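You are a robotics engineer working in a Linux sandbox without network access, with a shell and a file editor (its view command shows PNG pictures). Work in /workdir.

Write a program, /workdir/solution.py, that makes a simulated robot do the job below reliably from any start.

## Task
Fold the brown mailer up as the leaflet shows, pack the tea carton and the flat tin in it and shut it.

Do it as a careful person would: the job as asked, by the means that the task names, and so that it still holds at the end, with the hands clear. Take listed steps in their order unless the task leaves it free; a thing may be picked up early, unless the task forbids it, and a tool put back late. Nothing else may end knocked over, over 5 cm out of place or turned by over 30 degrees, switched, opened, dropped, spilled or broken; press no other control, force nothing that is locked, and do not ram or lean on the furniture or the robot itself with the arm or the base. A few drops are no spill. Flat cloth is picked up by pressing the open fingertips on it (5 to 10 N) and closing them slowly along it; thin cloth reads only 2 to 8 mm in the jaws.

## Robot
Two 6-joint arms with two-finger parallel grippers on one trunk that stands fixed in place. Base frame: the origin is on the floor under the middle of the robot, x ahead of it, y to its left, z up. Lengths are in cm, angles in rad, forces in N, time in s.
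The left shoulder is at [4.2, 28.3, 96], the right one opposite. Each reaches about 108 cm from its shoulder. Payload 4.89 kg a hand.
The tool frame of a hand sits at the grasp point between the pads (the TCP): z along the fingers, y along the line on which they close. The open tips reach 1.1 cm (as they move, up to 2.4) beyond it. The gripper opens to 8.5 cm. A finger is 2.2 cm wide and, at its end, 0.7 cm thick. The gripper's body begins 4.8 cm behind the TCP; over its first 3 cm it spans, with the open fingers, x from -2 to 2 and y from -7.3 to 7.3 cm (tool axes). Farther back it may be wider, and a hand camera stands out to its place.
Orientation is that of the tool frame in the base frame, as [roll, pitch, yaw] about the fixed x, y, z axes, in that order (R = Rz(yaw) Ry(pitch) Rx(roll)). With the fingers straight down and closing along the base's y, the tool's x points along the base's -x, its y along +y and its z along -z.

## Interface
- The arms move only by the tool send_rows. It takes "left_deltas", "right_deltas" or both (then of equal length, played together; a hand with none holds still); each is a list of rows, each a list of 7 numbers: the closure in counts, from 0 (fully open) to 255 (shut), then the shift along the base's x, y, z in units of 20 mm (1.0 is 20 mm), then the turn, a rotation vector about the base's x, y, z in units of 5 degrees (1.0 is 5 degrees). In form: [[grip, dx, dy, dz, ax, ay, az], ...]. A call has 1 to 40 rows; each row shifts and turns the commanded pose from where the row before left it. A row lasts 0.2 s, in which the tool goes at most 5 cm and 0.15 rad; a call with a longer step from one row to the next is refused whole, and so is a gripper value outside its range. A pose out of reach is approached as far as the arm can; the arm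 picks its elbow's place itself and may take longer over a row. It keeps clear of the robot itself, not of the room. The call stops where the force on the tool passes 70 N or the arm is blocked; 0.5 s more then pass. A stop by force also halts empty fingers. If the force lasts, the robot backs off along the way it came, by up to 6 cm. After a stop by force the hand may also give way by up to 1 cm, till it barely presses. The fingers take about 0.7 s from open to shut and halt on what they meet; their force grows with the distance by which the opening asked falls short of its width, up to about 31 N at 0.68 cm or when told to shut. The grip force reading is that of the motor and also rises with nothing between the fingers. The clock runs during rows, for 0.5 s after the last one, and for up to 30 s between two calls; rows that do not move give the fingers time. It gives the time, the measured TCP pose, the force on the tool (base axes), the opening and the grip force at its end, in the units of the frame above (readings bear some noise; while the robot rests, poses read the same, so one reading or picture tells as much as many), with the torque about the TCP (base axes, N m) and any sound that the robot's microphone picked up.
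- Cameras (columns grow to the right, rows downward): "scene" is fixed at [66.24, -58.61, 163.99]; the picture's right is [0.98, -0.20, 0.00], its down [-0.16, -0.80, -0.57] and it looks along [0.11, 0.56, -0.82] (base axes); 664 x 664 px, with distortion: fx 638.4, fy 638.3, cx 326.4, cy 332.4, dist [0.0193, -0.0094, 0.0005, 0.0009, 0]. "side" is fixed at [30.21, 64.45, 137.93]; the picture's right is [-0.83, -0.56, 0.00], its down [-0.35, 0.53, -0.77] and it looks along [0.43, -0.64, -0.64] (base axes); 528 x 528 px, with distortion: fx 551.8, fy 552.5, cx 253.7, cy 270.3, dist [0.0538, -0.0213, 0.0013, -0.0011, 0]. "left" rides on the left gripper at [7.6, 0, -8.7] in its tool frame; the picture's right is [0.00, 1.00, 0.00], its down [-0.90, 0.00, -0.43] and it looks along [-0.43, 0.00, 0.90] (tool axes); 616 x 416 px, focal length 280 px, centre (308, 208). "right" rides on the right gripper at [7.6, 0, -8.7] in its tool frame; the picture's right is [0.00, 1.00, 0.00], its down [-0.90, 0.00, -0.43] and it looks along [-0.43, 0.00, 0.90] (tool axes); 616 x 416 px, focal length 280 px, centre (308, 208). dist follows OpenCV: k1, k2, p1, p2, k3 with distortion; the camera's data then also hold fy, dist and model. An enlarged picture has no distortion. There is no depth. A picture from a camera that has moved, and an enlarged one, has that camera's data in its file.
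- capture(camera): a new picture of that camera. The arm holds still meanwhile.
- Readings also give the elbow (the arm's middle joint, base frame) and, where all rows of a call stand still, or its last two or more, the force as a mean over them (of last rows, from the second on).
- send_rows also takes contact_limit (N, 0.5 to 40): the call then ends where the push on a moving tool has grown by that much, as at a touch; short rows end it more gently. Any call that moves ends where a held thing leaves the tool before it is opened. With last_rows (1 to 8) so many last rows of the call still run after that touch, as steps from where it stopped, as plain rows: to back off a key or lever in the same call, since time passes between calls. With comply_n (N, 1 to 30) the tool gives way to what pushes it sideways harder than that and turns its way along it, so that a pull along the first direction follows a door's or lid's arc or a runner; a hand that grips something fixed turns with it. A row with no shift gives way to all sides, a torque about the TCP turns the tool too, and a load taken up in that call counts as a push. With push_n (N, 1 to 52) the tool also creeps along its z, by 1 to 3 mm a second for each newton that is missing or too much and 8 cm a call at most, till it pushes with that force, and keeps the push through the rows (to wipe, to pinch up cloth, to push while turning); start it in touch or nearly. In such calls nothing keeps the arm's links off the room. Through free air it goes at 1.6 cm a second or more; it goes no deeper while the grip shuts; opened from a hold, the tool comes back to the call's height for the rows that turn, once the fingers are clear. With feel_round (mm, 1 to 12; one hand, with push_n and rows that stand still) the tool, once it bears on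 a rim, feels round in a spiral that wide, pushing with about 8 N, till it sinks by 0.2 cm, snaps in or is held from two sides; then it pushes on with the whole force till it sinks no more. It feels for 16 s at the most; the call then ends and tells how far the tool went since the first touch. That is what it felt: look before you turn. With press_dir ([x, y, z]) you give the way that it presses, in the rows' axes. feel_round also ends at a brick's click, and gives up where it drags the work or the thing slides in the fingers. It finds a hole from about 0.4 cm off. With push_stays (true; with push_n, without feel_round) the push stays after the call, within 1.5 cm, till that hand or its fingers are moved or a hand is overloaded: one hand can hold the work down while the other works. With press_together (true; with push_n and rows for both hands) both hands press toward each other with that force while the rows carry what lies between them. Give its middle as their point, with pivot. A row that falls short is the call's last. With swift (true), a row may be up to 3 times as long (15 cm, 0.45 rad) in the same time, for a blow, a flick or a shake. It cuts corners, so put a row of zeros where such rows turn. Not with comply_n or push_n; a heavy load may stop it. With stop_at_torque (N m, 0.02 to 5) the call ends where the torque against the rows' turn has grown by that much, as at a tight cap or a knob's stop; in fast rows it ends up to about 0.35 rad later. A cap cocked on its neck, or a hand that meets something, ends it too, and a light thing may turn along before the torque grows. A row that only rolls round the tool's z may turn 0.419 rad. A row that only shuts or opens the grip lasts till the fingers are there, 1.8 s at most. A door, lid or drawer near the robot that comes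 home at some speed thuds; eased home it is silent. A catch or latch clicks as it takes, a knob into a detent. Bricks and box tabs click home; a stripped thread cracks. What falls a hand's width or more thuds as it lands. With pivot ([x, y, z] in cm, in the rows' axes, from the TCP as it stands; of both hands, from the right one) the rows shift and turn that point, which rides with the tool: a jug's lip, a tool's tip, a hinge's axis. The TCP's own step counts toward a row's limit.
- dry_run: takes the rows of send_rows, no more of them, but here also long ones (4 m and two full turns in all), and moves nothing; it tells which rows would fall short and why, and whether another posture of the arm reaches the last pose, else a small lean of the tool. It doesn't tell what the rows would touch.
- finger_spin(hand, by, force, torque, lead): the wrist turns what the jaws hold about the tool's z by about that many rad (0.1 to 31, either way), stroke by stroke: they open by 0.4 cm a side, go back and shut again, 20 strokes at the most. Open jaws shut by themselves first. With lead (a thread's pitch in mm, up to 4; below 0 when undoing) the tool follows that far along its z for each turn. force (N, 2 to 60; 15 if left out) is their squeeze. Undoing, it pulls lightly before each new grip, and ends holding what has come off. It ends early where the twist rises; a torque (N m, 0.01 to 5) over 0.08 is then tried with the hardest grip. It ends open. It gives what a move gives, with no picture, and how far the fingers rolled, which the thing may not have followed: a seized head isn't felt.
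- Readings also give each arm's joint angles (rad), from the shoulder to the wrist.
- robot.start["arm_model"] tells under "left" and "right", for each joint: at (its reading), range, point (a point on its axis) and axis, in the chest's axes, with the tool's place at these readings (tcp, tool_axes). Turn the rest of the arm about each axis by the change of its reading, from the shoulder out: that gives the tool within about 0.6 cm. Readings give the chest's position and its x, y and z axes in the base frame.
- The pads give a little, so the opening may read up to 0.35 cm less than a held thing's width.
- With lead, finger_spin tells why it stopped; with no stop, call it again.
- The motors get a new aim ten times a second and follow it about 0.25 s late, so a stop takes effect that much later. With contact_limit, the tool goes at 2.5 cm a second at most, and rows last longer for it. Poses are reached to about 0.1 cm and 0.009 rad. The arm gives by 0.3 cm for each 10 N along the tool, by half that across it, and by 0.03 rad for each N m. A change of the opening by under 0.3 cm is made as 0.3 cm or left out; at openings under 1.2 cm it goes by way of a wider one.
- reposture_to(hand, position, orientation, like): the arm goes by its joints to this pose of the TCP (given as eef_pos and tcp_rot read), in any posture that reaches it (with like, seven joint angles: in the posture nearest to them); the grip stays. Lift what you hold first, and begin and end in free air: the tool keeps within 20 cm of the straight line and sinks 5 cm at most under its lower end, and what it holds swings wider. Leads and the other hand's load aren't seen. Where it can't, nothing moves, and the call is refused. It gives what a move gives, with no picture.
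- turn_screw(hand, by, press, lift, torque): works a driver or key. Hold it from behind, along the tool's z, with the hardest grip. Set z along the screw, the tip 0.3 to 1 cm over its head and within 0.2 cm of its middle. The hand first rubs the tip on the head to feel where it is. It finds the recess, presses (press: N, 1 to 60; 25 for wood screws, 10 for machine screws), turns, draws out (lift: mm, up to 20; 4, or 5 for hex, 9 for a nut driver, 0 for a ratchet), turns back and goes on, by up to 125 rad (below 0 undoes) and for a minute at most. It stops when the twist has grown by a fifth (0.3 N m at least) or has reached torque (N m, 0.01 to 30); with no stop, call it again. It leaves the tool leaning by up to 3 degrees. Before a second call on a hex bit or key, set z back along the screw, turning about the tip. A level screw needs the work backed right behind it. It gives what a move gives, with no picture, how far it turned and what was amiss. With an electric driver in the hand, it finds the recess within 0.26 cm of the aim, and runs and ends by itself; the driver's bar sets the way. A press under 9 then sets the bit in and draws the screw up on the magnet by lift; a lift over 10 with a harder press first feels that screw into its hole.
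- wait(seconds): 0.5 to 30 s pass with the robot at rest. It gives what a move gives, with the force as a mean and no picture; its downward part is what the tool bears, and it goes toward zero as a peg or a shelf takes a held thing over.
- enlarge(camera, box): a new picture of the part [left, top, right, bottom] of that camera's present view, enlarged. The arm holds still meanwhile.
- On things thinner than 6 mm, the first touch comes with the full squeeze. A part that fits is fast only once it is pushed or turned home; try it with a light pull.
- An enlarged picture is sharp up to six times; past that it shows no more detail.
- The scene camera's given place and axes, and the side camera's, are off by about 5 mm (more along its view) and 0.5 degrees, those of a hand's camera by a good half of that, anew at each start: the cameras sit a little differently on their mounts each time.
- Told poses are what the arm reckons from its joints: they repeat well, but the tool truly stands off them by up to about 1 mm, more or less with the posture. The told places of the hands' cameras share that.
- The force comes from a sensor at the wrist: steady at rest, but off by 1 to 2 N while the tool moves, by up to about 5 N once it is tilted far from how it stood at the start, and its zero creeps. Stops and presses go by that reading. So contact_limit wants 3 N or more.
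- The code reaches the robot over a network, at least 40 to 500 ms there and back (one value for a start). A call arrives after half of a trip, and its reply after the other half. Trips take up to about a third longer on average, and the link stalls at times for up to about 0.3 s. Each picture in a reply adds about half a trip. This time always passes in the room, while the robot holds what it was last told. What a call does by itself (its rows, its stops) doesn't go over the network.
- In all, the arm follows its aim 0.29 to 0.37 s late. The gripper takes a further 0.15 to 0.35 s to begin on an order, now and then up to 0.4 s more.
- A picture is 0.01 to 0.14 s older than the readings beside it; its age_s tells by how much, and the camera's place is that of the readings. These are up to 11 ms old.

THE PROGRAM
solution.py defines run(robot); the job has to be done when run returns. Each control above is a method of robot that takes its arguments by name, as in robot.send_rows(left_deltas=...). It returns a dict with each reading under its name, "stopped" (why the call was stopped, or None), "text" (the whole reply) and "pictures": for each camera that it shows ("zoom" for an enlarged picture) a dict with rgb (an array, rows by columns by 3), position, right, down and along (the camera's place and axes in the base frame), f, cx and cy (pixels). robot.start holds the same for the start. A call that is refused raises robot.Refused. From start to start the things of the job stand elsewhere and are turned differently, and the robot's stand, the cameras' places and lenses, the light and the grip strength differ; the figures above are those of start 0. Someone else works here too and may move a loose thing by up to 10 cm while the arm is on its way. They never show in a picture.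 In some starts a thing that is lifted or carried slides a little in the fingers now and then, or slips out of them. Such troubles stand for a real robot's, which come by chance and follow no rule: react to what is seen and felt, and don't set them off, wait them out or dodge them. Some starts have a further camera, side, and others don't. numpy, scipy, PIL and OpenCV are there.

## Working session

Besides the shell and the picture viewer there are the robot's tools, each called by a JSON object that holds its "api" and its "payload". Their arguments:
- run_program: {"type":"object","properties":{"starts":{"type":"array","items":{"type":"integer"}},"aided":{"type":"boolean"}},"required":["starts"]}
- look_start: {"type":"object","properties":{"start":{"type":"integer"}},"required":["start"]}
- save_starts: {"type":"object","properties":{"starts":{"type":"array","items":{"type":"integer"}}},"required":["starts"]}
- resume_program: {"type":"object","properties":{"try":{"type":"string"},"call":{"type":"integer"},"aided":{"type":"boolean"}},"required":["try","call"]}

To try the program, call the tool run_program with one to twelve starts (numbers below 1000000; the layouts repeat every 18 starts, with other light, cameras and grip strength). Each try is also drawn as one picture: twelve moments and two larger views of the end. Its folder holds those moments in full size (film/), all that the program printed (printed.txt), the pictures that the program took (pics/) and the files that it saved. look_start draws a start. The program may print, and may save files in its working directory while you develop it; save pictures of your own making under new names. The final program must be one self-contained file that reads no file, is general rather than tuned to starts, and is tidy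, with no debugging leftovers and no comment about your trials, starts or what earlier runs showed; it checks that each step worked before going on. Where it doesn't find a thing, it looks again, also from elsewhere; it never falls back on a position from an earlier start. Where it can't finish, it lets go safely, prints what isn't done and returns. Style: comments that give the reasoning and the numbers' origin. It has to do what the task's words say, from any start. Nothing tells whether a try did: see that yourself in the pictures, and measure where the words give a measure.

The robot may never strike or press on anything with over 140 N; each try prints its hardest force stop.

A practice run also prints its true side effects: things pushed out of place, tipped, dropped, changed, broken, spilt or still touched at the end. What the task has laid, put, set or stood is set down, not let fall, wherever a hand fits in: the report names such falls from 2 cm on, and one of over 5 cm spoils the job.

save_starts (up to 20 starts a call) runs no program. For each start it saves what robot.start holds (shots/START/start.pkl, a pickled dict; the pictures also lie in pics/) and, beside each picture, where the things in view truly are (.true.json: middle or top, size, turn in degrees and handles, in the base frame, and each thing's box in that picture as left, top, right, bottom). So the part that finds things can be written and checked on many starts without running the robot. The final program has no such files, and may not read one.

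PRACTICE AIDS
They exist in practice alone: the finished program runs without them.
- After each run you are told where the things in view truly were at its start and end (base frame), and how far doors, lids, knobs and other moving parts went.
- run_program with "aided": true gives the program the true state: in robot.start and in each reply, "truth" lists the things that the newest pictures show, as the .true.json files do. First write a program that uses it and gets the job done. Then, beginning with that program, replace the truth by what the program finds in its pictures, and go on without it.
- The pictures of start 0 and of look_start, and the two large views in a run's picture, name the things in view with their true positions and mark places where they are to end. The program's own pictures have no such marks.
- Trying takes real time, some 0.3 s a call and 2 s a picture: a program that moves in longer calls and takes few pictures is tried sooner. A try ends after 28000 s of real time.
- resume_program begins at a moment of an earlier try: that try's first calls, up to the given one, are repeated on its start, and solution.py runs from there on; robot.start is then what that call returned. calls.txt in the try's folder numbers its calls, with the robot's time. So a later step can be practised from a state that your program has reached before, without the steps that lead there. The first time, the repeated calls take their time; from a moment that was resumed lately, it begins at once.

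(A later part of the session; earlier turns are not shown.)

```bash
cd /workdir; cat src/p4_job.py
```

```text
# -------------------------------------------------------------------------------------------- job

def swing(inward, angle):
    """Unit vectors along a panel, crease to edge, and out of its inner face.

    inward points from the edge to the crease while the panel lies flat.
    """
    return -inward * cos(angle) + Z * sin(angle), inward * sin(angle) + Z * cos(angle)


def lid_frame(lid, flap):
    """The flap's crease, direction and outer normal; the lid's angle counts from upright."""
    crease = np.array([HALF_DEPTH, 0, RIM]) + LID * (Z * cos(lid) - U * sin(lid))
    return crease, Z * cos(lid + flap) - U * sin(lid + flap), U * cos(lid + flap) + Z * sin(lid + flap)


# Ways of holding the mailer still. Each gives the holding hand's way in and its way out. A pin
# aims 1.2 below the card's top face, which the arm's give turns into about 25 N.

def pin(point, R, approach, leave):
    down = touching((*point, 0), R, -Z)
    return ([down.moved(d) for d in (*approach, 6 * Z, 1.2 * Z, -0.9 * Z)],
            [down.moved(d) for d in leave])


def pin_back_wall():
    """Leant away, so that the floor can swing up past upright beside it."""
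    R = tool(-90, back=26, out=-32)
    return pin((9.6, 1), R, [(0, -8, 16), (0, -2, 9)], [-3 * R[:, 2], -3 * R[:, 2] + (0, -6, 10)])


def pin_outer_wall():
    """Across the tray, on the working side's outer wall, just inside the crease to be made."""
    return pin((-1.5, 12.8), tool(-90, back=-12, out=-10), [(-3, -25, 14), (-3, 0, 12)], [2 * Z, (-2, 0, 10)])


def pin_floor():
    return pin((-0.8, -3.6), tool(-50, out=-12), [(-1.5, 0, 11)], [2 * Z, 9 * Z, (-1, -6, 14), (-3, -16, 16)])


def pin_side():
    """Open fingers on the flat side wall: two points, so that the blank cannot turn."""
    down = tip_at((0, -17.5, 0), tool(-90, out=-20), OPEN, PAD_HALF_WIDTH)
    return [down.moved(z * Z) for z in (16, 6, 3, 1.2, -0.9)], [down.moved(z * Z) for z in (2, 16)]


def pinch_front_wall():
    grip = tip_at((-HALF_DEPTH, -5.5, 4.3), tool(-90, out=-20), 3)
    way = [grip.moved(-d * grip.R[:, 2]) for d in (13, 6, 3, 0)]
    return way + [grip.opened(0)], [grip, grip, way[0]]


def brace_back_wall():
    """A fingertip behind the tray, the hand leant aside and out of the lid's way."""
    brace = touching((HALF_DEPTH + SKIN, 0.6, 4.8), rot(Z, 46) @ tool(-90, out=-48), -U)
    way = [brace.moved(d) for d in ((0, -20, 8), (3, -12, 4), (3, 0, 1), (0.8, 0, 0), (0, 0, 0))]
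    return way, way[2::-1]


# Eye and camera roll for looks at the mailer. The first two are always used, the others at need.
VIEWS = (((-10, 25, 33), 65), ((-18, 15, 35), 35), ((0, 28, 34), 90), ((-14, 22, 44), 60))
BUMP = 10                 # force that ends a move which should meet nothing
ANY = -180                # least angle of a fold that is only measured


class Job:
    def __init__(self, robot):
        self.arms = Arms(robot)
        self.eyes = Eyes(robot)
        self.state = self.eyes.state
        self.side = 1                             # of the working hand
        self.holds = {}                           # hand: (way of holding, its last pose, way out)
        self.way_back = None                      # to where the good in hand was picked up

    # ---- moving in the mailer's frame

    @property
    def worker(self):
        return HAND[self.side]

    @property
    def holder(self):
        return HAND[-self.side]

    def near(self, part):
        """The name of a panel on the working side."""
        return f'{self.worker} {part}'

    def frame(self, side):
        """Origin and axes of the mailer's frame, mirrored for the right hand."""
        s = self.state
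        return np.array([s['x'], s['y'], s['z']]), rot(Z, s['yaw']) * [1, side, 1]

    def world(self, pose, side=None):
        side = side or self.side
        origin, axes = self.frame(side)
        return Pose(origin + axes @ pose.p, axes @ pose.R * [1, side, 1], pose.w)

    def local(self, point):
        origin, axes = self.frame(self.side)
        return (point - origin) @ axes

    def move(self, work=None, hold=None, **options):
        paths = {hand: [self.world(p) for p in ([path] if isinstance(path, Pose) else path)]
                 for hand, path in ((self.worker, work), (self.holder, hold)) if path is not None}
        return self.arms.follow(paths, **options)

    def move_freely(self, work=None, hold=None, speed=0.5):
        """A slow move, for where the hand passes close to things."""
        if not self.move(work, hold, speed=speed, contact_limit=BUMP):
            raise Trouble('something is in the way')

    def force(self):
        return self.arms.force(self.worker) @ self.frame(self.side)[1]

    def tip(self):
        pose = self.arms.measured(self.worker)
        return self.local(pose.p + pose.R[:, 2] * tip_reach(pose.w))

    def check_pinch(self):
        if self.arms.measured(self.worker).w < 0.12:              # card reads 0.3, empty jaws 0
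            raise Trouble('there is no card in the jaws')

    def park(self, *hands):
        """Beside the mailer, but not so near the shoulder that the arm is in its own way."""
        paths = {}
        for s, hand in HAND.items():
            if hand in hands:
                place = np.array([np.clip(self.state['x'] + 4, 48, 60), 31 * s, self.state['z'] + 23])
                paths[hand] = [Pose(place, tool(90 * s, out=5 * s), OPEN)]
        self.arms.follow(paths, speed=4.5)

    def hold(self, way):
        """The holding hand takes hold, unless it has it already; then the working hand lets go."""
        way_in, way_out = way()
        last = self.world(way_in[-1])
        had, there, _ = self.holds.get(self.holder, (None, last, None))
        anew = had is not way or np.linalg.norm(there.p - last.p) > 1.2
        if anew:
            self.release(self.holder)
            self.move(hold=way_in[:-3], speed=4)
            self.move_freely(hold=way_in[-3:-1])
            self.holds[self.holder] = way, last, [self.world(p) for p in way_out]
            self.move(hold=way_in[-1], speed=0.7, rest=2)
        self.release(self.worker)
        return anew

    def release(self, *hands):
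        for hand in hands:
            if hand in self.holds:
                self.arms.follow({hand: self.holds.pop(hand)[2]}, speed=4)

    def let_go(self):
        """Puts back a good in hand; then both hands open a little and back away as they point."""
        with suppress(Trouble):
            if self.way_back and self.has_good():
                here = self.arms.aim[self.worker]
                self.arms.follow({self.worker: [here.moved(Z * max(0, 13 - self.tip()[2]))]})
                self.move(self.way_back[:-1])
                self.move(self.way_back[-1], speed=0.3, contact_limit=4)
        self.way_back = None
        for hand in (self.worker, self.holder):
            with suppress(OutOfReach):
                if hand not in self.holds:
                    aim = self.arms.aim[hand].opened(min(OPEN, self.arms.aim[hand].w + 1.5))
                    self.arms.follow({hand: [aim, aim, aim.moved(-12 * aim.R[:, 2])]}, speed=2)
                self.release(hand)
            with suppress(OutOfReach):
                self.park(hand)

    # ---- looking and checking

    def pictures_from(self, eye, target, camera, sides):
        """The hands on these sides each take a picture, from the same place on their own side."""
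        with suppress(OutOfReach):                # a picture from short of there will do
            self.arms.follow({HAND[s]: [self.world(looking(eye, target, camera), s)] for s in sides}, speed=4.5)
        return [self.eyes.take(HAND[s]) for s in sides]

    def look(self, expected=None):
        """Finds the mailer anew, and measures the folds that are expected at the given angles."""
        pictures = []
        for eye, camera in VIEWS:
            pictures += self.pictures_from(eye, (0, 4, 3), camera, [self.side])
            if len(pictures) > 1 and self.eyes.track(pictures, expected or {}):
                return pictures
        raise Trouble('the mailer is not to be seen as it should be')

    def achieve(self, step, folds):
        """Does a step until a look shows that it has worked.

        folds gives, for each fold that the step makes, its usual angle and the least that will do.
        """
        for _ in range(3):
            try:
                step()
            except Trouble as trouble:
                print(f'{step.__name__}: {trouble}')
                self.let_go()
            self.look({name: usual for name, (usual, _) in folds.items()})
            wanting = [name for name, (_, least) in folds.items() if self.state[name] < least]
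            if not wanting:
                return
            print(f'{step.__name__}: the {wanting[0]} is at {self.state[wanting[0]]:.0f} degrees')
        raise Trouble(f'the {wanting[0]} does not stay folded')

    def mark(self, tag):
        pass

    def survey(self):
        """Finds the flat blank, the table's height, how the hand cameras sit, and the goods."""
        for x in (52, 38, 66):                    # the middle of the arms' reach first
            self.state.update(x=x, y=0, yaw=0, z=75)              # a usual height for a table
            if self.eyes.find_blank(self.pictures_from((0, 30, 48), (0, 15, 0), 90, HAND)):
                break
        else:
            raise Trouble('there is no flat mailer to be seen')
        probe = tip_at((0, 4, 0), tool(60))
        self.move([probe.moved(0, 8, 18), probe.moved(3 * Z)], speed=4.5)
        if self.move(probe.moved(-2.5 * Z), speed=0.2, contact_limit=4):
            raise Trouble('the mailer is not where it is seen')
        self.mark('touch')
        self.state['z'] += self.tip()[2] - 2 * SKIN
        self.move(probe.moved(0, 8, 18), speed=4.5)
        pictures = []
        for view in (((4, 27, 36), (5, 6, 0), 115), ((-7, 19, 37), (6, 12, 0), 0), ((0, 30, 48), (0, 15, 0), 90)):
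            pictures += self.pictures_from(*view, HAND)
            if len(pictures) > 2 and self.eyes.calibrate(pictures):
                break
        else:
            raise Trouble('the flat mailer is not to be seen as it should be')
        for good in (TEA, TIN):
            self.locate(good)

    def locate(self, good):
        """Looks for a good where it was last seen, then all along the table beside the mailer."""
        x, y, z = (self.state[key] for key in 'xyz')
        # A view takes in a good within 9 of its middle, so these overlap. None is over the upright lid.
        spots = [(x + 2, s * d) for s in (-good.hue, good.hue) for d in (32, 20, 44, 8, 26, 38, 14) if d - s * y > 13]
        if good in self.eyes.goods:
            spots.insert(0, self.eyes.goods[good][:2])
        length, width, height = good.size
        for spot in spots:
            self.side = 1 if spot[1] > y else -1
            target = self.local(np.array([*spot, z]))
            for _ in range(2):
                picture, = self.pictures_from(target + (0, 3, 37), target, 80, [self.side])
                if good in self.eyes.find_goods(picture):
                    self.side = 1 if self.eyes.goods[good][1] > y else -1
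                    return
                on_side = find_good(picture, good._replace(size=(length, height, width)), z)
                if on_side is None:
                    break
                self.topple(on_side)
        raise Trouble(f'the {good.name} is not to be seen')

    def topple(self, place):
        """Lays flat a good that has landed on its side, tipping it away from the tray and the robot."""
        middle, across = self.local(place[:3]), rot(Z, place[3])[:, 1] @ self.frame(self.side)[1]
        across *= np.sign(across @ (U + V))

        def pose(ahead, z):
            return tip_at(middle + across * ahead + Z * z, tool(90))

        self.move([pose(-3.2, 16), pose(-3.2, 8)], speed=4)
        # It is past its balance after 2 cm, over which the spot touched rises by 0.5.
        self.move_freely([pose(-3.2, 4), pose(-2, 4), pose(0.8, 4.7)])
        self.move(pose(0.8, 16))

    def push_off(self, good, least):
        """Pushes a good away from the robot, by 8 or more and till all of it is beyond a least u."""
        corners = self.local(block(good, self.eyes.goods[good]))
        near = corners[:, 0].min()
        start, end = near - 2.3, max(near + 8, least)

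        def pose(u, z):                           # two fingers, so that it does not slew past them
            return tip_at((u, corners[:, 1].mean(), z), tool(back=40), 3, -PAD_HALF_WIDTH)

        self.move([pose(start + 14, 14), pose(start, 7), pose(start, 4)], speed=4)
        self.move_freely([pose(start, 0.5), pose(end, 0.5)])
        self.mark('low pushed')
        self.move([pose(end - 2.5, 1), pose(end - 2.5, 10)])

    # ---- front and back walls

    def pry(self, crease, inward, length, finger, top):
        """Lifts a flat panel by friction on its cut edge, and leaves it creased part way up.

        No finger gets under card that lies flat. Pushed toward its crease with 8 N, the edge
        follows the pad instead. finger(point, angle) is the pose that puts the pad at a point.
        Returns False, with nothing done, if there is no table beside the edge.
        """
        def pose(angle, radius, z):
            return finger(np.asarray(crease) + swing(inward, angle)[0] * radius + Z * z, angle)

        self.move([pose(0, length + 0.8, 9), pose(0, length + 0.8, 3.2)], speed=4)
        self.move_freely(pose(0, length + 0.8, 0.6))
        zero = self.force()
        # The pad has to rest lightly on the table, or it rides over the card. The arm gives 1 cm per 30 N.
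        for z in (-0.2, -0.35, -0.5):
            self.move(pose(0, length + 0.8, z), speed=0.5, rest=2)
            load = (self.force() - zero)[2]
            if load > 3:                          # the sensor drifts by up to 2
                break
        else:
            self.move(pose(0, length + 0.8, 9))
            return False
        z += (load - 1) / 30
        radius = length - 0.36
        self.move([pose(0, length + 0.8, z), pose(0, radius, z)], speed=0.6)
        for _ in range(4):
            push = (zero - self.force()) @ inward
            if push > 6.5:
                break
            radius -= min(0.4, (8 - push) * 0.05)
            self.move(pose(0, radius, z), speed=0.5)
        self.mark(f'pry z={z:.2f} k={length - radius:.2f}')
        self.move([pose(a, radius, z) for a in steps(0, 14, 4)], speed=0.6)
        self.move([pose(a, radius, z) for a in steps(14, top, 5)], speed=1.2)
        self.arms.wait(2)
        self.mark('top')
        kept = 0.55 * (top - 14.5)                # a crease is elastic up to 14.5 degrees
        self.move([pose(a, radius, z) for a in steps(top, kept, 5)] + [pose(kept, length + 1.5, z)], speed=1.5)
        self.mark('set')
        return True

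    def drag(self, distance):
        """Draws the blank away from the robot with the hand that pins it."""
< truncated lines 328-618 >
...tip_at((0, 8.65, 9.5), tool())], rest=2)
        self.mark('free')
        # A press on the wall's top clicks the tabs home, and at some 20 N flattens the top.
        self.move(tip_at((0, 8.65, 6.9), tool()), speed=1)
        self.move(tip_at((0, 8.65, 5.6), tool()), speed=0.15, rest=2)
        self.mark('seat')
        self.move([tip_at((0, 8.65, 10), tool()), tip_at((-3, 14, 18), tool())])
        self.release(self.holder)

    def lock_sides(self):
        for _ in HAND:
            self.side *= -1
            self.achieve(self.crease_side, {self.near('wall top'): (28, 15), self.near('inner wall'): (1, ANY)})
            self.arms.heard = ''
            for _ in range(2):                    # it can stand with its tabs short of their slots
                if 'click' not in self.arms.heard:
                    self.achieve(self.roll_side, {self.near(part): (90, 90) for part in SIDE_PARTS})

    # ---- packing

    def has_good(self):
        """The tea is held with 5 to 8 N and the tin with about 20; empty jaws at rest read 0."""
        return self.arms.reading[self.worker + '_finger_force'] > 2 and self.arms.measured(self.worker).w > 4

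    def carry(self, path, **options):
        self.move(path, **options)
        if not self.has_good():
            raise Trouble('the jaws are empty')

    def fetch(self, good, offset, lean, camera):
        """Picks a good up across its width and brings it beside the tray, the camera at an angle.

        It is held offset from its middle toward the camera, with the wrist leant that way.
        """
        _, width, height = good.size
        wide, shut = width + 2.4, width - 0.35    # the pads give 0.35, so this is a light hold
        place = self.eyes.goods[good]
        away = U * max(0, 49 - place[0])          # the hand turns there, off the shoulder

        def pose(angle, z, w):
            R = tool(angle)
            point = self.local(place[:3]) + R[:, 0] * offset + Z * (height - 1.3 + z)
            return tip_at(point, R @ rot(V, -lean), width).opened(w)

        def way_in(angle):                        # in steps, or the wrist would turn the short way round
            return ([pose(a, 14, wide).moved(away) for a in steps(80, angle, 60)]
                    + [pose(angle, z, wide) for z in (10, 7, 0)])

        def check_place():
            if not is_at(self.eyes.take(self.worker), good, place):
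                raise Trouble(f'the {good.name} has been moved')

        # Either end will do. The wrist turns 10 degrees short of a full turn; the closing jaws make up for that.
        heading = self.side * (self.state['yaw'] - place[3]) % 180
        ends = sorted(heading + np.arange(-360, 181, 180), key=lambda a: abs(a - 50))[:3]
        for angle in (end + skew for skew in (0, 7, -7) for end in ends):
            if self.arms.can_follow({self.worker: [self.world(p) for p in way_in(angle)]}):
                break
        else:
            if away.any():                        # with the wrist leant, the arm reaches nearer in
                self.push_off(good, 40 - self.state['x'])
            raise Trouble(f'the {good.name} lay out of reach')
        self.move(way_in(angle)[:-1], speed=4.5)
        check_place()
        self.move(pose(angle, 3, wide))
        if not self.move(pose(angle, 0, wide), speed=0.3, contact_limit=5):
            raise Trouble(f'the jaws do not get down beside the {good.name}')
        self.mark('down')
        check_place()
        self.move(pose(angle, 0, width + 0.4), rest=1)
        self.carry(pose(angle, 0, shut), rest=3)
        self.mark('grip')
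        # It is carried low, so that it has not far to fall if it slips.
        way = [pose(angle, z, shut) for z in (0, 3)]
        way += [pose(a, 3.5, shut).moved(away) for a in (angle, *steps(angle, camera, 60))]
        beside = tip_at((-3, 23, 4.3), tool(camera), width).opened(shut)
        self.way_back = [beside.moved(9 * Z), beside] + way[::-1]
        self.move(way[1], speed=1.5)
        self.carry(way[2:] + [beside])
        self.mark('high')

    def lay_tea(self):
        """Lays the tea along the tray, where the flap and wings pass it.

        The finger links meet the walls before the tips are as low as the tea. So it is held near one
        end and aslant, and let go when the other end is on the floor.
        """
        width = TEA.size[1]

        def pose(u, z, w=width - 0.35):
            return tip_at((u, 3.6, z), tool(90, back=-3), width).opened(w)

        self.hold(pinch_front_wall)
        self.fetch(TEA, 3.2, 17, 90)
        self.carry([pose(-3, 12).moved(15 * V), pose(-1.5, 11.5)])
        self.mark('over')
        self.move_freely([pose(-1, 7), pose(0, 5)])
        self.move(pose(0.15, 3.5), speed=0.5)
        self.mark('low')
        self.move(pose(0.15, 3.5, width + 0.3), rest=3)
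        self.move([pose(u, z, width + 0.3) for u, z in ((0, 5), (-1, 7), (-2, 11))], speed=1.5)
        self.mark('out')
        self.move(pose(-5, 18, width + 0.3).moved(5 * V))

    def lay_tin(self):
        """Sets the tin on the tea, with the jaws along the tray, where they have room."""
        width, u = TIN.size[1], 0.4               # off the middle, to leave room for the flap

        def pose(z, w=width - 0.35):
            return tip_at((u, -0.3, z), tool(back=-4), width).opened(w)

        self.fetch(TIN, 0, 4, 0)
        self.carry([pose(10).moved(-3, 18, 0), pose(10).moved(-3, 6, 0), pose(10).moved(-U)])
        self.mark('over')
        seen = find_good(self.eyes.take(self.worker), TIN, self.state['z'] + 9.3, held=True)
        if seen is not None:                      # it may have slid in the fingers
            u -= np.clip(self.local(seen[:3])[0] - self.tip()[0], -2, 0.8)
        self.mark(f'u={u:.2f}')
        self.move_freely([pose(8), pose(4.6)])
        self.move(pose(2.4), speed=0.2, contact_limit=4)
        self.mark('low')
        self.arms.follow({self.worker: [self.arms.aim[self.worker].opened(width + 1.2)]}, rest=2)
        self.move([pose(8, width + 1.2), pose(13, width + 1.2).moved(-2 * U), pose(18, width + 1.2).moved(-5, 8, 0)])
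        self.mark('out')

    def extent(self, good):
        """Least and greatest (u, v) of a good in or by the tray, as seen from above; or None."""
        top = self.state['z'] + 2 * SKIN + TEA.size[2] + TIN.size[2] * (good is TIN)
        for eye in ((-1, 5, 41), (-5, 1, 41)):    # glare may hide it from one of them
            picture, = self.pictures_from(eye, (0, 2, 0), 0, [self.side])
            spots = self.local(spots_of(picture, good, top))[:, :2]
            spots = spots[np.all(np.abs(spots) < (10, 24), 1)]
            if len(spots) > 500:                  # the whole of it fills over 2000 pixels
                return np.percentile(spots, [1, 99], axis=0)
        return None

    def slide(self, extent):
        """Slides a good to the tray's middle or, if outside, to where the jaws get round it.

        The fingertips press on its trailing end. If it leans on the wall, that is its highest edge,
        and it comes down as it goes.
        """
        def pose(point, z):
            return tip_at((*point, z), tool(90, back=-4))

        u, v = extent.mean(0)
        self.side *= 1 if v > 0 else -1
        middle = np.array([u, abs(v)])
        shift = (0.5, 0 if abs(v) < HALF_WIDTH else 21) - middle
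        start = middle - (0, np.sign(shift[1]) * max(0, extent[1, 1] - v - 1.5))
        self.park(*HAND.values())
        self.hold(pinch_front_wall)
        self.move([pose(start, 16).moved(-2, 10, 0), pose(start, 11)], speed=4)
        if self.move(pose(start, 1), speed=0.4, contact_limit=4):
            raise Trouble('it is not where it is seen')
        self.mark('low touch')
        self.arms.wipe(self.worker, self.world(pose(start + shift, self.tip()[2])), 5)
        self.mark('low slid')
        self.move([pose(start + shift, 11), pose(start + shift, 16).moved(-2, 10, 0)])

    def settle(self, good):
        """Tells whether a good is packed, after seeing to one that has slipped and landed badly."""
        for slack in (0, 0, 0, 0.7, 1.4):         # in the end, anywhere between the walls has to do
            self.release(self.holder)
            self.park(self.holder)
            self.look()
            extent = self.extent(good)
            self.mark(f'out extent {None if extent is None else extent.round(1).tolist()}')
            if extent is None or abs(extent[:, 1].mean()) > 18:
                return False
            # Flap and wings come in aslant, so they want 1.1 and 1.3 of room along the walls.
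            if extent[0, 0] > -4.3 - slack and np.abs(extent[:, 1]).max() < 6.9 + slack:
                return True
            try:
                self.slide(extent)
            except Trouble as trouble:
                print(f'slide: {trouble}')
                self.let_go()
        raise Trouble(f'the {good.name} does not come to lie right')

    def pack(self, good, lay):
        for _ in range(5):
            self.park(self.worker)
            self.release(self.holder)
            self.locate(good)
            try:
                lay()
            except Trouble as trouble:
                print(f'{lay.__name__}: {trouble}')
                self.let_go()
            self.way_back = None
            if self.settle(good):
                return
        raise Trouble(f'the {good.name} does not get into the mailer')

    # ---- shutting

    def fold_wing(self):
        """Turns a wing in and squeezes it against the lid, which alone would just give way."""
        crease = np.array([HALF_DEPTH, WING_CREASE, RIM + 5.6])
        R = tool(90, out=48)

        def pose(angle, slack=0):
            along, normal = V * cos(angle) - U * sin(angle), -U * cos(angle) - V * sin(angle)
            pad = PAD_THICKNESS * (angle < 90)    # up to square it is the pad's back that pushes
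            point = (crease + along * (3.6 + pad) - normal * SKIN
                     + U * (pad - ramp(angle, [0, 20, 60, 90], [0, 0.8, 0.5, 0])))
            behind = HALF_DEPTH + SKIN + slack + ramp(angle, [0, 40, 95, 115], [0, 1.2, 1.2, 0])
            w = max(0, behind - point[0])
            return tip_at(point, R, w, -PAD_HALF_WIDTH, -np.sign(R[0, 1]) * w / 2)

        self.hold(pinch_front_wall)
        self.move([pose(0).moved(d) for d in ((-4, 14, 6), (3, 8, 3), (3, 0, 0))], speed=4)
        self.move([pose(a) for a in steps(0, 88, 11)], speed=1.2)
        self.move([pose(a) for a in steps(88, 130, 11)], speed=1)
        self.move([pose(a) for a in steps(130, 160, 9)], speed=0.6, rest=1)
        self.mark('wing')
        self.arms.wait(3)
        off = pose(91, 0.6)
        self.move([pose(a, 0.6) for a in steps(160, 91, 12)] + [off.moved(0, 4, 1), off.moved(0, 9, 5)])
        self.mark('set')

    def crease_flap(self):
        """Pinches the flap and creases it part way, keeping the lid under it upright."""
        def pose(lid, flap, w=0, above=0):
            crease, along, _ = lid_frame(lid, flap)
            R = tool(90, back=-lid - flap, out=30)
            return Pose(crease + V * 3 + along * 3 - R[:, 2] * (tip_reach(0.3) + above), R, w)

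        lid, flap = self.state['back wall'] - 90 + self.state['lid'], self.state['flap']
        self.hold(pinch_front_wall)
        self.move([pose(lid, flap, 5, 6).moved(10 * V), pose(lid, flap, 5, 6), pose(lid, flap, 5)], speed=4)
        self.move(pose(lid, flap), rest=2)
        self.mark('pinch')
        self.check_pinch()
        self.move([pose(ramp(a, [0, 40], [0, -3]), a) for a in steps(flap, 72, 6)], speed=1)
        self.arms.wait(2)
        self.move([pose(ramp(a, [38, 72], [0, -3]), a) for a in steps(72, 38, 6)], speed=1.5)
        self.move(pose(0, 38, 3), rest=2)
        self.move(pose(0, 38, 3, 6))
        self.mark('set')

    def tuck_flap(self):
        """Closes the lid with one finger while the other keeps the flap turned in.

        The flap only clears the front wall's rim if it is folded by more than 105 degrees then.
        """
        lid0 = np.clip(self.state['lid'], 0, 70)
        start = min(lid0 + self.state['flap'], 160)

        def astride(front, rear):
            span = rear - front
            R = tool(90, back=-np.degrees(np.arctan2(span[2], span[0])), out=10)
            return tip_at((front + rear) / 2 + Z * PAD_HALF_WIDTH * sin(10), R, np.linalg.norm(span))

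        def on_lid(lid, inset):
            crease, along, outer = lid_frame(lid, 0)
            return crease - along * inset + outer * SKIN

        def tuck(total):                          # the flap's angle from upright
            lid = max(lid0, ramp(total, [38, 89, 160, 183], [0, 15, 47, 70]))
            crease, along, outer = lid_frame(lid, total - lid)
            pad = PAD_THICKNESS * (total < 90)
            front = (crease + along * (3.3 + pad) + outer * SKIN + U * pad
                     + (U * sin(lid) - Z * cos(lid)) * ramp(total, [60, 120], [0, 0.3]))
            rear, share = on_lid(lid, ramp(total, [135, 183], [2.8, 3.8])), ramp(total, [105, 140], [0, 1])
            return astride(front, (1 - share) * (front + U * 5.8) + share * rear)

        def press(lid):
            return astride(on_lid(lid, 3.8) - U * 5.8, on_lid(lid, 3.8))

        self.hold(brace_back_wall)
        self.move([tuck(start).moved(d) for d in ((-2, 4, 5), 4 * Z, Z)])
        self.move([tuck(a) for a in steps(start, 162, 5)], speed=0.8)
        self.mark('162')
        self.move([tuck(a) for a in steps(162, 181, 4)], speed=0.8)
        self.mark('181')
        self.move(press(70), speed=0.8)
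        self.move([press(a) for a in steps(70, 88, 4)], speed=0.6)
        self.move([press(a) for a in steps(88, 96, 2)], speed=0.3, rest=3)
        self.mark('96')
        self.move(press(90).moved(8 * Z), speed=2)
        self.release(self.holder)

    def shut(self):
        for self.side in (self.side, -self.side):
            self.achieve(self.fold_wing, {self.near('wing'): (96, 85)})
        self.achieve(self.crease_flap, {'flap': (38, 22)})
        self.achieve(self.tuck_flap, {'lid': (91, 84), 'flap': (89, 55)})
        self.park(*HAND.values())


def run(robot):
    job = Job(robot)
    stages = [('find the things', job.survey),
              ('raise the front and back walls', job.raise_walls),
              ('turn the ears in', job.turn_ears_in),
              ('roll and lock the side walls', job.lock_sides),
              ('pack the tea carton', lambda: job.pack(TEA, job.lay_tea)),
              ('pack the flat tin', lambda: job.pack(TIN, job.lay_tin)),
              ('shut the lid', job.shut)]
    for done, (_, stage) in enumerate(stages):
        try:
            stage()
        except (Trouble, robot.Refused) as trouble:
            print(f'Giving up: {trouble}. Not done:', ', '.join(name for name, _ in stages[done:]))
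            with suppress(Trouble, robot.Refused):
                job.let_go()
            return
    print('The mailer is folded, packed and shut.')
```

```bash
cd /workdir; sed -n 322,480p src/p4_job.py
```

```text
        self.move([pose(a, radius, z) for a in steps(top, kept, 5)] + [pose(kept, length + 1.5, z)], speed=1.5)
        self.mark('set')
        return True

    def drag(self, distance):
        """Draws the blank away from the robot with the hand that pins it."""
        way, last, way_out = self.holds[self.holder]
        last, *way_out = (pose.moved(U * distance) for pose in (last, *way_out))
        self.holds[self.holder] = way, last, way_out
        self.arms.follow({self.holder: [last]}, speed=0.5)
        self.state['x'] += distance
        self.mark('dragged')

    def way_to_workplace(self):
        """Places (x, y, yaw) on the way to one that is square to the robot and clear of the goods."""
        grid = np.array([(i, j) for i in (-0.5, 0, 0.5) for j in (-0.5, 0, 0.5)])
        spots = np.vstack([grid * good.size[:2] @ rot(Z, yaw)[:2, :2].T + (x, y)
                           for good, (x, y, _, yaw) in self.eyes.goods.items()])

        def gap(place):                           # to the strip of floor and side walls that lies flat
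            d = np.abs((spots - place[:2]) @ rot(Z, place[2])[:2, :2]) - (5.6, 22.3)
            return np.min(np.linalg.norm(np.maximum(d, 0), axis=1) + np.minimum(d.max(1), 0))

        start = np.array([self.state[k] for k in PLACE])
        c, s = cos(start[2]), abs(sin(start[2]))
        # There is table about as far forward as the blank lay, and the leaflet stands behind.
        front = start[0] - max(11.8 * c + 11.3 * s, 5 * c + 22 * s)
        places = [np.array([x, y, 0]) for x in np.arange(start[0] + 8.5, front + 9.5, -1) for y in range(-10, 11)]
        # The arms work best at x = 52; below 42 the elbows near their limit at the front ears.
        end = max(places, key=lambda q: ramp(gap(q), [-5, 2, 5], [-15, 0, 2]) - 0.1 * abs(q[1])
                  - ramp(q[0], [20, 42, 52, 90], [15, 1.2, 0, 4.5]))
        t = np.linspace(0, 1, 13)[1:, None]
        ways = [start + (end - start) * t ** np.array(e)
                for e in ((1, 1, 1), (1, 0.5, 2), (0.5, 0.5, 2), (2, 0.5, 2), (2, 0.5, 1), (2, 1, 0.5))]
        return max(ways, key=lambda way: min(2, *map(gap, way)))

    def crease_walls(self):
        """Creases the front and back walls part way and slides the blank square to the robot.

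        The back wall is pinned and the floor swung up about their crease. The front wall is pinched
        up there and kept upright while the floor comes down again, which creases it too.
        """
        crease, length = np.array([HALF_DEPTH, 3, SKIN]), 2 * HALF_DEPTH + WALL

        def finger(point, _):
            R = tool(90, back=-8)
            return tip_at(point + Z * PAD_THICKNESS * sin(8), R, 5, 0, -np.sign(R[0, 1]) * 2.5)

        for _ in range(6):
            if not self.hold(pin_back_wall):      # until it is pinned, someone may still move it
                if self.pry(crease - SKIN * Z, U, length, finger, 42):
                    break
                self.drag(3)                      # off the table's edge
            self.look()
        else:
            raise Trouble('the blank does not lie clear of the edge of the table')
        out = ramp(self.state['x'], [60, 70], [0, 20])            # leaning gains reach far out

        def lift(angle, radius=length - 0.25):    # the front finger under the edge, the other above
            w = ramp(angle, [20, 75], [OPEN, 2.5])
            R = tool(90, back=ramp(angle, [15, 35, 70, 88], [-10, -15, -15, 0]))
            R = rot(R[:, 1] * np.sign(R[0, 1]), -ramp(angle, [30, 88], [0, out])) @ R
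            along, inner = swing(U, angle)
            point = crease + along * radius - inner * SKIN + R[:, 2] * ramp(angle, [8, 14], [1.8, 2.5])
            return tip_at(point, R, w, 0, -np.sign(R[0, 1]) * w / 2)

        def pinch(floor, wall, w=0, above=0):     # both angles count from the table
            R = tool(90, back=wall - 90, out=out)
            edge = crease + swing(U, floor)[0] * 2 * HALF_DEPTH + swing(U, wall)[0] * (WALL + above)
            return Pose(edge, R, w)

        clear = lift(15, length + 1.25)
        self.move([clear.moved(2 * Z), clear, lift(15)], speed=1.5)
        self.move([lift(a) for a in steps(15, 88, 5)], speed=1.5)
        self.move(pinch(88, 90, 2.5), speed=1)
        self.move(pinch(88, 90), rest=3)
        self.mark('pinch')
        self.check_pinch()
        self.move([pinch(a, max(90, a - 6)) for a in steps(90, 98, 4)], speed=1)
        self.arms.wait(4)                         # a crease keeps more of a fold that is held
        self.move([pinch(a, 90) for a in steps(98, 50, 5)], speed=1.2)
        self.release(self.holder)
        self.park(self.holder)
        self.move([pinch(a, 90) for a in steps(50, 0, 5)], speed=1.2)
        self.mark('down')
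        self.check_pinch()
        way = []
        for place in self.way_to_workplace():
            self.state.update(zip(PLACE, place))
            way.append(self.world(pinch(0, 90)))
        self.arms.follow({self.worker: way}, speed=1.5)
        self.check_pinch()
        self.move([pinch(0, a) for a in steps(90, 112, 4)], speed=1)
        self.hold(pin_side)
        self.move([pinch(0, a) for a in steps(112, 75, 4)], speed=1)
        self.move(pinch(0, 75, 3), rest=2)
        self.move(pinch(0, 75, 3, above=6))
        self.mark('free')

    def overfold(self, pose, angle):
        """Pushes a wall on to 146 degrees, from where it springs back to square.

        Its flat ears meet the blank there and resist with some 20 N, so the hand lags its aim.
        """
        grid = np.arange(angle, 165, 0.25)
        path, goal = np.array([pose(a).p for a in grid]), 150
        for _ in range(6):
            self.move([pose(a) for a in steps(angle, goal, 3)], speed=0.5)
            angle = goal
            reached = grid[np.linalg.norm(path - self.local(self.arms.measured(self.worker).p), axis=1).argmin()]
            if reached > 145.3 or angle >= 164 or np.linalg.norm(self.force()) > 30:
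                break
            goal = min(164, angle + max(1.5, 1.5 * (146 - reached)))
        self.mark(f'top {angle:.0f} {reached:.1f}')
        self.arms.wait(8)
        return angle

    def fold_front_wall(self):
        def pose(angle):
            along, inner = swing(U, angle)
            radius = ramp(angle, [60, 90, 125, 162], [4.6, 5.7, 5.7, 5.0])
            point = np.array([-HALF_DEPTH, 2.8, SKIN]) + along * radius - inner * SKIN
            return tip_at(point, tool(), 0, -PAD_HALF_WIDTH)

        start = min(41, self.state['front wall'] - 18)
        self.hold(pin_side)
        self.move([pose(start).moved(12 * Z), pose(start)], speed=4)
        self.move([pose(a) for a in steps(start, 120, 7)], speed=1)
        top = self.overfold(pose, 120)
        self.move([pose(a) for a in steps(top, 65, 8)] + [pose(65).moved(10 * Z)], speed=2)
        self.mark('set')

    def fold_back_wall(self):
        """Hooks the lid's far edge to raise it, then slides down behind it to fold the wall itself."""
        crease = np.array([HALF_DEPTH, 0, SKIN])
        start = min(self.state['back wall'], 48) - 7

        def hook(angle):                          # leaning gains reach and keeps the wrist off the leaflet
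            R = tool(back=ramp(angle, [50, 80], [-12, 0]), out=ramp(angle, [50, 80], [20, 0]))
            along, inner = swing(-U, angle)
            edge = crease + V * ramp(angle, [60, 90], [4, 0]) + along * (WALL + LID + FLAP) - inner * SKIN
            return tip_at(edge + R[:, 2] * ramp(angle, [start, start + 12, 80], [0.5, 2.2, 2.5]), R, 0, PAD_HALF_WIDTH)

        def push(angle, radius):
            along, inner = swing(-U, angle)
            R = tool(back=ramp(radius, [10, 20], [20, 0]))
            return tip_at(crease + along * radius - inner * SKIN, R, 0, PAD_HALF_WIDTH)

        self.hold(pin_side)
        self.move([hook(start).moved(-8, 14, 5), hook(start).moved(-2, 6, 4.5), hook(start)], speed=4)
        self.mark('hook')
        self.move([hook(a) for a in steps(start, 62, 3)], speed=1.2)
        self.move([hook(a) for a in steps(62, 90, 5)] + [push(a, 20) for a in steps(95, 138, 5)]
                  + [push(ramp(r, [6, 12, 20], [127, 131, 138]), r) for r in steps(20, 5.7, 2)], speed=2)
        self.overfold(lambda a: push(a, ramp(a, [127, 162], [5.7, 5])), 127)
        self.move([push(127, 5.7)] + [push(ramp(r, [6, 12, 20], [127, 125, 120]), r) for r in steps(6, 20, 3)]
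                  + [push(a, 20) for a in steps(120, 72, 8)] + [push(72, 20).moved(20 * V)])
        self.mark('set')
```

```bash
cd /workdir; cat src/p1_arms.py; cat src/p2_model.py
```

```text
"""Folds the brown mailer, packs the tea carton and the flat tin in it, and shuts it.

One hand holds the card down while the other folds. Creased card springs back by about 40 %, so
each fold is taken well past square. After each step a hand camera looks at the mailer and a hinged
model of it is fitted to the picture; that gives its place for the next step and shows whether the
last one worked.

Lengths are in cm, forces in N, angles in degrees. Moves are written in the mailer's frame: the
origin is on the table under the middle of its floor, u runs from the front wall to the lid, v to
the working hand's side and z up. They are mirrored when the right hand works.
"""
import re
from contextlib import suppress
from itertools import product
from typing import NamedTuple

import cv2
import numpy as np
from scipy.ndimage import gaussian_filter1d, map_coordinates
from scipy.optimize import least_squares
from scipy.spatial.transform import Rotation

U, V, Z = np.eye(3)
HAND = {1: 'left', -1: 'right'}


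class Trouble(Exception):
    """A step did not go as planned."""


class OutOfReach(Trouble):
    """A hand has stayed short of its aim."""


def sin(degrees):
    return np.sin(np.radians(degrees))


def cos(degrees):
    return np.cos(np.radians(degrees))


def rot(axis, degrees):
    return Rotation.from_rotvec(np.asarray(axis, float) * np.radians(degrees)).as_matrix()


def unit(vectors):
    return vectors / np.linalg.norm(vectors, axis=-1, keepdims=True)


def ramp(x, xs, ys):
    return float(np.interp(x, xs, ys))


def steps(start, end, step):
    """Evenly spaced values after start, up to end, at most step apart."""
    return np.linspace(start, end, max(1, int(np.ceil(abs(end - start) / step))) + 1)[1:]


# ------------------------------------------------------------------------------------------ hands

OPEN = 8.5
PAD_HALF_WIDTH = 1.1
PAD_THICKNESS = 0.75
CAMERA = np.array([7.6, 0, -8.7])                 # in the tool frame


class Pose(NamedTuple):
    """Place and axes of a tool frame, and the opening of its jaws."""
    p: np.ndarray
    R: np.ndarray
    w: float

    def moved(self, *shift):
        return self._replace(p=self.p + np.ravel(shift))

    def opened(self, w):
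        return self._replace(w=w)


def tip_reach(w):
    """How far the tips stand beyond the TCP. They ride on 5.75 cm links: 1.1 open, 2.4 shut."""
    return np.sqrt(5.75 ** 2 - (w / 2 - 0.55) ** 2) - 3.3


def tool(camera=0, back=0, out=0):
    """Fingers down, the camera swung from -u toward +v, the wrist leant to +u and to +v."""
    return rot(V, back) @ rot(U, -out) @ rot(Z, -camera) @ np.diag([-1.0, 1.0, -1.0])


def tip_at(point, R, w=0, x=0, y=0):
    """The pose that brings the spot (x, y) of the plane of the fingertips to a point."""
    return Pose(np.asarray(point, float) - R @ [x, y, tip_reach(w)], R, w)


def touching(point, R, push):
    """The pose in which the shut fingertips' foremost edge in the push's direction is at a point."""
    x, y = np.clip((R.T @ push)[:2] / 0.12, -1, 1)
    return tip_at(point, R, 0, PAD_HALF_WIDTH * x, PAD_THICKNESS * y)


def looking(eye, target, camera):
    """The pose with the camera at eye and the target in the part of its picture above the fingers."""
    R = tool(camera)
    ray, wanted = R @ [-sin(10), 0, cos(10)], unit(np.subtract(target, eye))
    R = rot(unit(np.cross(ray, wanted)), np.degrees(np.arccos(ray @ wanted))) @ R
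    return Pose(eye - R @ CAMERA, R, 0)


class Arms:
    """Sends both hands along poses in the base frame and keeps the latest readings."""

    def __init__(self, robot):
        self.robot = robot
        self.reading = robot.start
        self.aim = {hand: self.measured(hand) for hand in HAND.values()}
        self.heard = ''

    def note(self, reply):
        self.reading = reply
        self.heard += str(reply.get('heard') or '')

    def measured(self, hand):
        R = Rotation.from_euler('xyz', self.reading[hand + '_tcp_rot']).as_matrix()
        return Pose(np.array(self.reading[hand + '_eef_pos']), R, min(OPEN, self.reading[hand + '_width']))

    def force(self, hand):
        return np.array(self.reading[hand + '_force'])

    def wait(self, seconds):
        self.note(self.robot.wait(seconds=seconds))

    def rows(self, paths, speed, rest=0, turn_rate=0.14):
        """Cuts paths into rows of at most speed cm and turn_rate rad; also tells each row's waypoint."""
        rows, waypoint, now = {hand + '_deltas': [] for hand in paths}, [], dict(self.aim)
        for i in range(max(map(len, paths.values())) + rest):
            goal = {hand: path[min(i, len(path) - 1)] for hand, path in paths.items()}
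            shift = {hand: goal[hand].p - now[hand].p for hand in paths}
            turn = {hand: Rotation.from_matrix(goal[hand].R @ now[hand].R.T).as_rotvec() for hand in paths}
            need = max(max(np.linalg.norm(shift[h]) / speed, np.linalg.norm(turn[h]) / turn_rate) for h in paths)
            n = max(1, int(np.ceil(need - 1e-6)))
            for hand in paths:
                step = [*(shift[hand] / n / 2).tolist(), *(np.degrees(turn[hand]) / n / 5).tolist()]
                for w in np.linspace(now[hand].w, goal[hand].w, n + 1)[1:]:
                    rows[hand + '_deltas'].append([int(round(255 * (1 - min(w, OPEN) / OPEN))), *step])
            waypoint += [i] * n
            now.update(goal)
        return rows, waypoint

    def can_follow(self, paths):
        return 'fall short' not in self.robot.dry_run(**self.rows(paths, 30, turn_rate=1)[0])['text']

    def follow(self, paths, **options):
        """Follows {hand: [Pose]}. Returns False if contact_limit ended the move.

        A pose out of reach is not refused: the arm stays short of it and counts on from there. So a
        hand that ends up short is sent to its last pose once more.
        """
        for _ in range(2):
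            if not self.send(paths, **options):
                return False
            paths = {hand: path[-1:] for hand, path in paths.items() if self.is_short(hand, path[-1])}
            if not paths:
                return True
            for hand, path in paths.items():
                self.aim[hand] = self.measured(hand).opened(path[-1].w)
        raise OutOfReach(f'the {hand} hand does not get there')

    def wipe(self, hand, end, push):
        """Goes to a pose at 1 cm a second, giving way along the fingers to keep a push; then lifts off."""
        self.send({hand: [end]}, speed=0.2, push_n=push)
        self.send({hand: [end.moved(3 * Z)]})
        self.aim[hand] = self.measured(hand).opened(end.w)        # how far it gave way is not told

    def is_short(self, hand, aim):
        """The arm gives by 0.3 cm for each 10 N at the most."""
        return np.linalg.norm(self.measured(hand).p - aim.p) > 0.7 + 0.04 * np.linalg.norm(self.force(hand))

    def send(self, paths, speed=3.0, rest=0, **options):
        """Sends the paths' rows and some rows of rest, in as many calls as it takes."""
        for _ in range(8):
            rows, waypoint = self.rows(paths, speed, rest)
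            for first in range(0, len(waypoint), 40):
                self.note(self.robot.send_rows(**{key: r[first:first + 40] for key, r in rows.items()}, **options))
                why = self.reading['stopped']
                if why:
                    break
            else:
                self.aim.update({hand: path[-1] for hand, path in paths.items()})
                return True
            # A stop sets the aims of both hands to where they are, so a holding hand goes slack.
            row = re.search(r'row (\d+)', why)
            row = min(len(waypoint), first + (int(row[1]) if row else 1)) - 1
            paths = {hand: paths[hand][min(waypoint[row], len(paths[hand]) - 1):] if hand in paths else [aim]
                     for hand, aim in self.aim.items()}
            for hand, aim in self.aim.items():
                w = OPEN * (1 - rows[hand + '_deltas'][row][0] / 255) if hand + '_deltas' in rows else aim.w
                self.aim[hand] = self.measured(hand).opened(w)
            if 'left the tool' not in why:        # a panel that slides off a pad reads as a loss too
                break
        if 'contact_limit' in options and 'as was asked' in why:
            return False
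        raise Trouble(why)
# ----------------------------------------------------------------------------------------- mailer

# The blank's measures, read off rectified pictures of it. The card is 0.3 thick and folds about
# its middle layer.
SKIN = 0.15
HALF_DEPTH = 5.54         # floor's middle to the creases of the front and back walls
HALF_WIDTH = 9.09         # floor's middle to the creases of the outer side walls
WALL = 6.28               # height of a wall from its crease
WALL_TOP = 0.69           # strip between an outer and an inner side wall
INNER_WALL = 6.0
EAR_CREASE = 8.74
LID = 10.76
WING_CREASE = 7.95
FLAP = 5.6
RIM = WALL + SKIN
SIDE_PARTS = ('outer wall', 'wall top', 'inner wall')
PLACE = ('x', 'y', 'yaw')


class Panel(NamedTuple):
    parent: str           # None for the two panels on the crease that always lies on the table
    pivot: np.ndarray     # a point of its crease in the flat blank
    axis: np.ndarray      # turning about it by a positive angle folds the panel up
    outline: np.ndarray   # convex, anticlockwise, in the flat blank


def blank():
    """The panels by name, parents first."""
    panels = {}

    def add(name, parent, pivot, axis, corners):
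        outline = cv2.convexHull(np.array(corners, np.float32))[:, 0]
        panels[name] = Panel(parent, np.array([*pivot, SKIN]), axis, np.c_[outline, np.full(len(outline), SKIN)])

    def both(half):
        return half + [(u, -v) for u, v in half]

    d, e = HALF_DEPTH, EAR_CREASE
    lid, flap = d + WALL, d + WALL + LID
    add('floor', None, (d, 0), V, both([(-d, HALF_WIDTH), (d, HALF_WIDTH)]))
    add('back wall', None, (d, 0), -V, both([(d, e), (lid, e)]))
    add('front wall', 'floor', (-d, 0), V, both([(-d, e), (-lid, e)]))
    add('lid', 'back wall', (lid, 0), -V, both([(lid, WING_CREASE), (flap, WING_CREASE)]))
    add('flap', 'lid', (flap, 0), -V,
        both([(flap + a, b) for a, b in ((0, 7.45), (3.6, 7.45), (4.6, 7.15), (5.3, 6.45), (FLAP, 5.4))]))
    ear = [(0.3, 0), (6.05, 0), (5.85, 2.6), (4.5, 5.05), (0.65, 5.05), (0.3, 4.7)]
    wing = [(0.3, 0), (0.75, 1.65), (2.1, 3.35), (3.3, 4.35), (4.7, 5.28), (8.15, 5.28), (10.1, 0)]
    for s, side in HAND.items():
        for k, end in ((-1, 'front'), (1, 'back')):
            add(f'{side} {end} ear', f'{end} wall', (0, s * e), s * U, [(k * (d + a), s * (e + b)) for a, b in ear])
        add(f'{side} wing', 'lid', (0, s * WING_CREASE), s * U, [(lid + a, s * (WING_CREASE + b)) for a, b in wing])
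        parent, v = 'floor', HALF_WIDTH
        for part, length, near, far in (('outer wall', WALL, 5.65, 5.65), ('wall top', WALL_TOP, 5.2, 5.2),
                                        ('inner wall', INNER_WALL, 5.2, 5.0)):
            corners = [(k * a, s * b) for k in (1, -1) for a, b in ((near, v), (far, v + length))]
            add(f'{side} {part}', parent, (0, s * v), s * U, corners)
            parent, v = f'{side} {part}', v + length
        for k, end in ((-1, 'front'), (1, 'back')):
            corners = [(k * a, s * (v + b)) for a in (1.9, 3.8) for b in (0, 0.28)]
            add(f'{side} {end} tab', parent, (0, s * v), s * U, corners)
    return panels


PANELS = blank()


class Good(NamedTuple):
    name: str
    size: tuple           # length, width, height
    hue: int              # -1 for green, 1 for red


TEA = Good('tea carton', (10.0, 5.4, 2.0), -1)
TIN = Good('flat tin', (8.0, 5.0, 1.9), 1)
```

```bash
cd /workdir; ls runs/042_start19809 runs/042_start19809/film runs/042_start19809/pics | head -80; cat runs/042_start19809/printed.txt; sed -n 20,60p runs/042_start19809/calls.txt | cut -c1-220
```

```text
runs/042_start19809:
calls.txt
film
film.png
pics
printed.txt
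solution.py

runs/042_start19809/film:
00_0s.png
01_18s.png
02_26s.png
03_40s.png
04_52s.png
05_58s.png
06_71s.png
07_81s.png
08_93s.png
09_114s.png
10_127s.png
11_134s.png

runs/042_start19809/pics:
000_left.json
000_left.png
000_right.json
000_right.png
000_scene.json
000_scene.png
000_side.json
000_side.png
002_left.json
002_left.png
003_right.json
003_right.png
010_left.json
010_left.png
011_right.json
011_right.png
014_left.json
014_left.png
015_right.json
015_right.png
018_left.json
018_left.png
020_right.json
020_right.png
027_right.json
027_right.png
030_right.json
030_right.png
052_right.json
052_right.png
054_right.json
054_right.png
057_right.json
057_right.png
060_right.json
060_right.png
crease_walls: stopped in row 18 (left hand): the force on the tool passed its limit at 70 N (the readings are from after the stop); the commanded pose is now the measured one
Giving up: the mailer is not to be seen as it should be. Not done: raise the front and back walls, turn the ears in, roll and lock the side walls, pack the tea carton, pack the flat tin, shut the lid
20 49.1 s send_rows
21 49.5 s capture
22 52.4 s send_rows
23 52.8 s capture
24 56.1 s send_rows
25 58.4 s send_rows
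26 60.3 s send_rows
27 61.9 s send_rows
28 64.6 s send_rows
29 68.1 s send_rows
30 70.9 s wait
31 73.6 s send_rows
32 75.6 s send_rows
33 80.7 s send_rows
34 83.9 s send_rows
35 86.3 s send_rows
36 88.2 s send_rows
37 90.7 s send_rows
38 93.3 s send_rows
39 93.6 s capture
40 95.7 s send_rows
41 96.0 s capture
42 103.9 s send_rows
43 104.3 s capture
44 114.1 s send_rows
45 114.5 s capture
46 127.2 s send_rows
47 129.6 s send_rows
48 132.3 s send_rows
49 133.9 s send_rows
```

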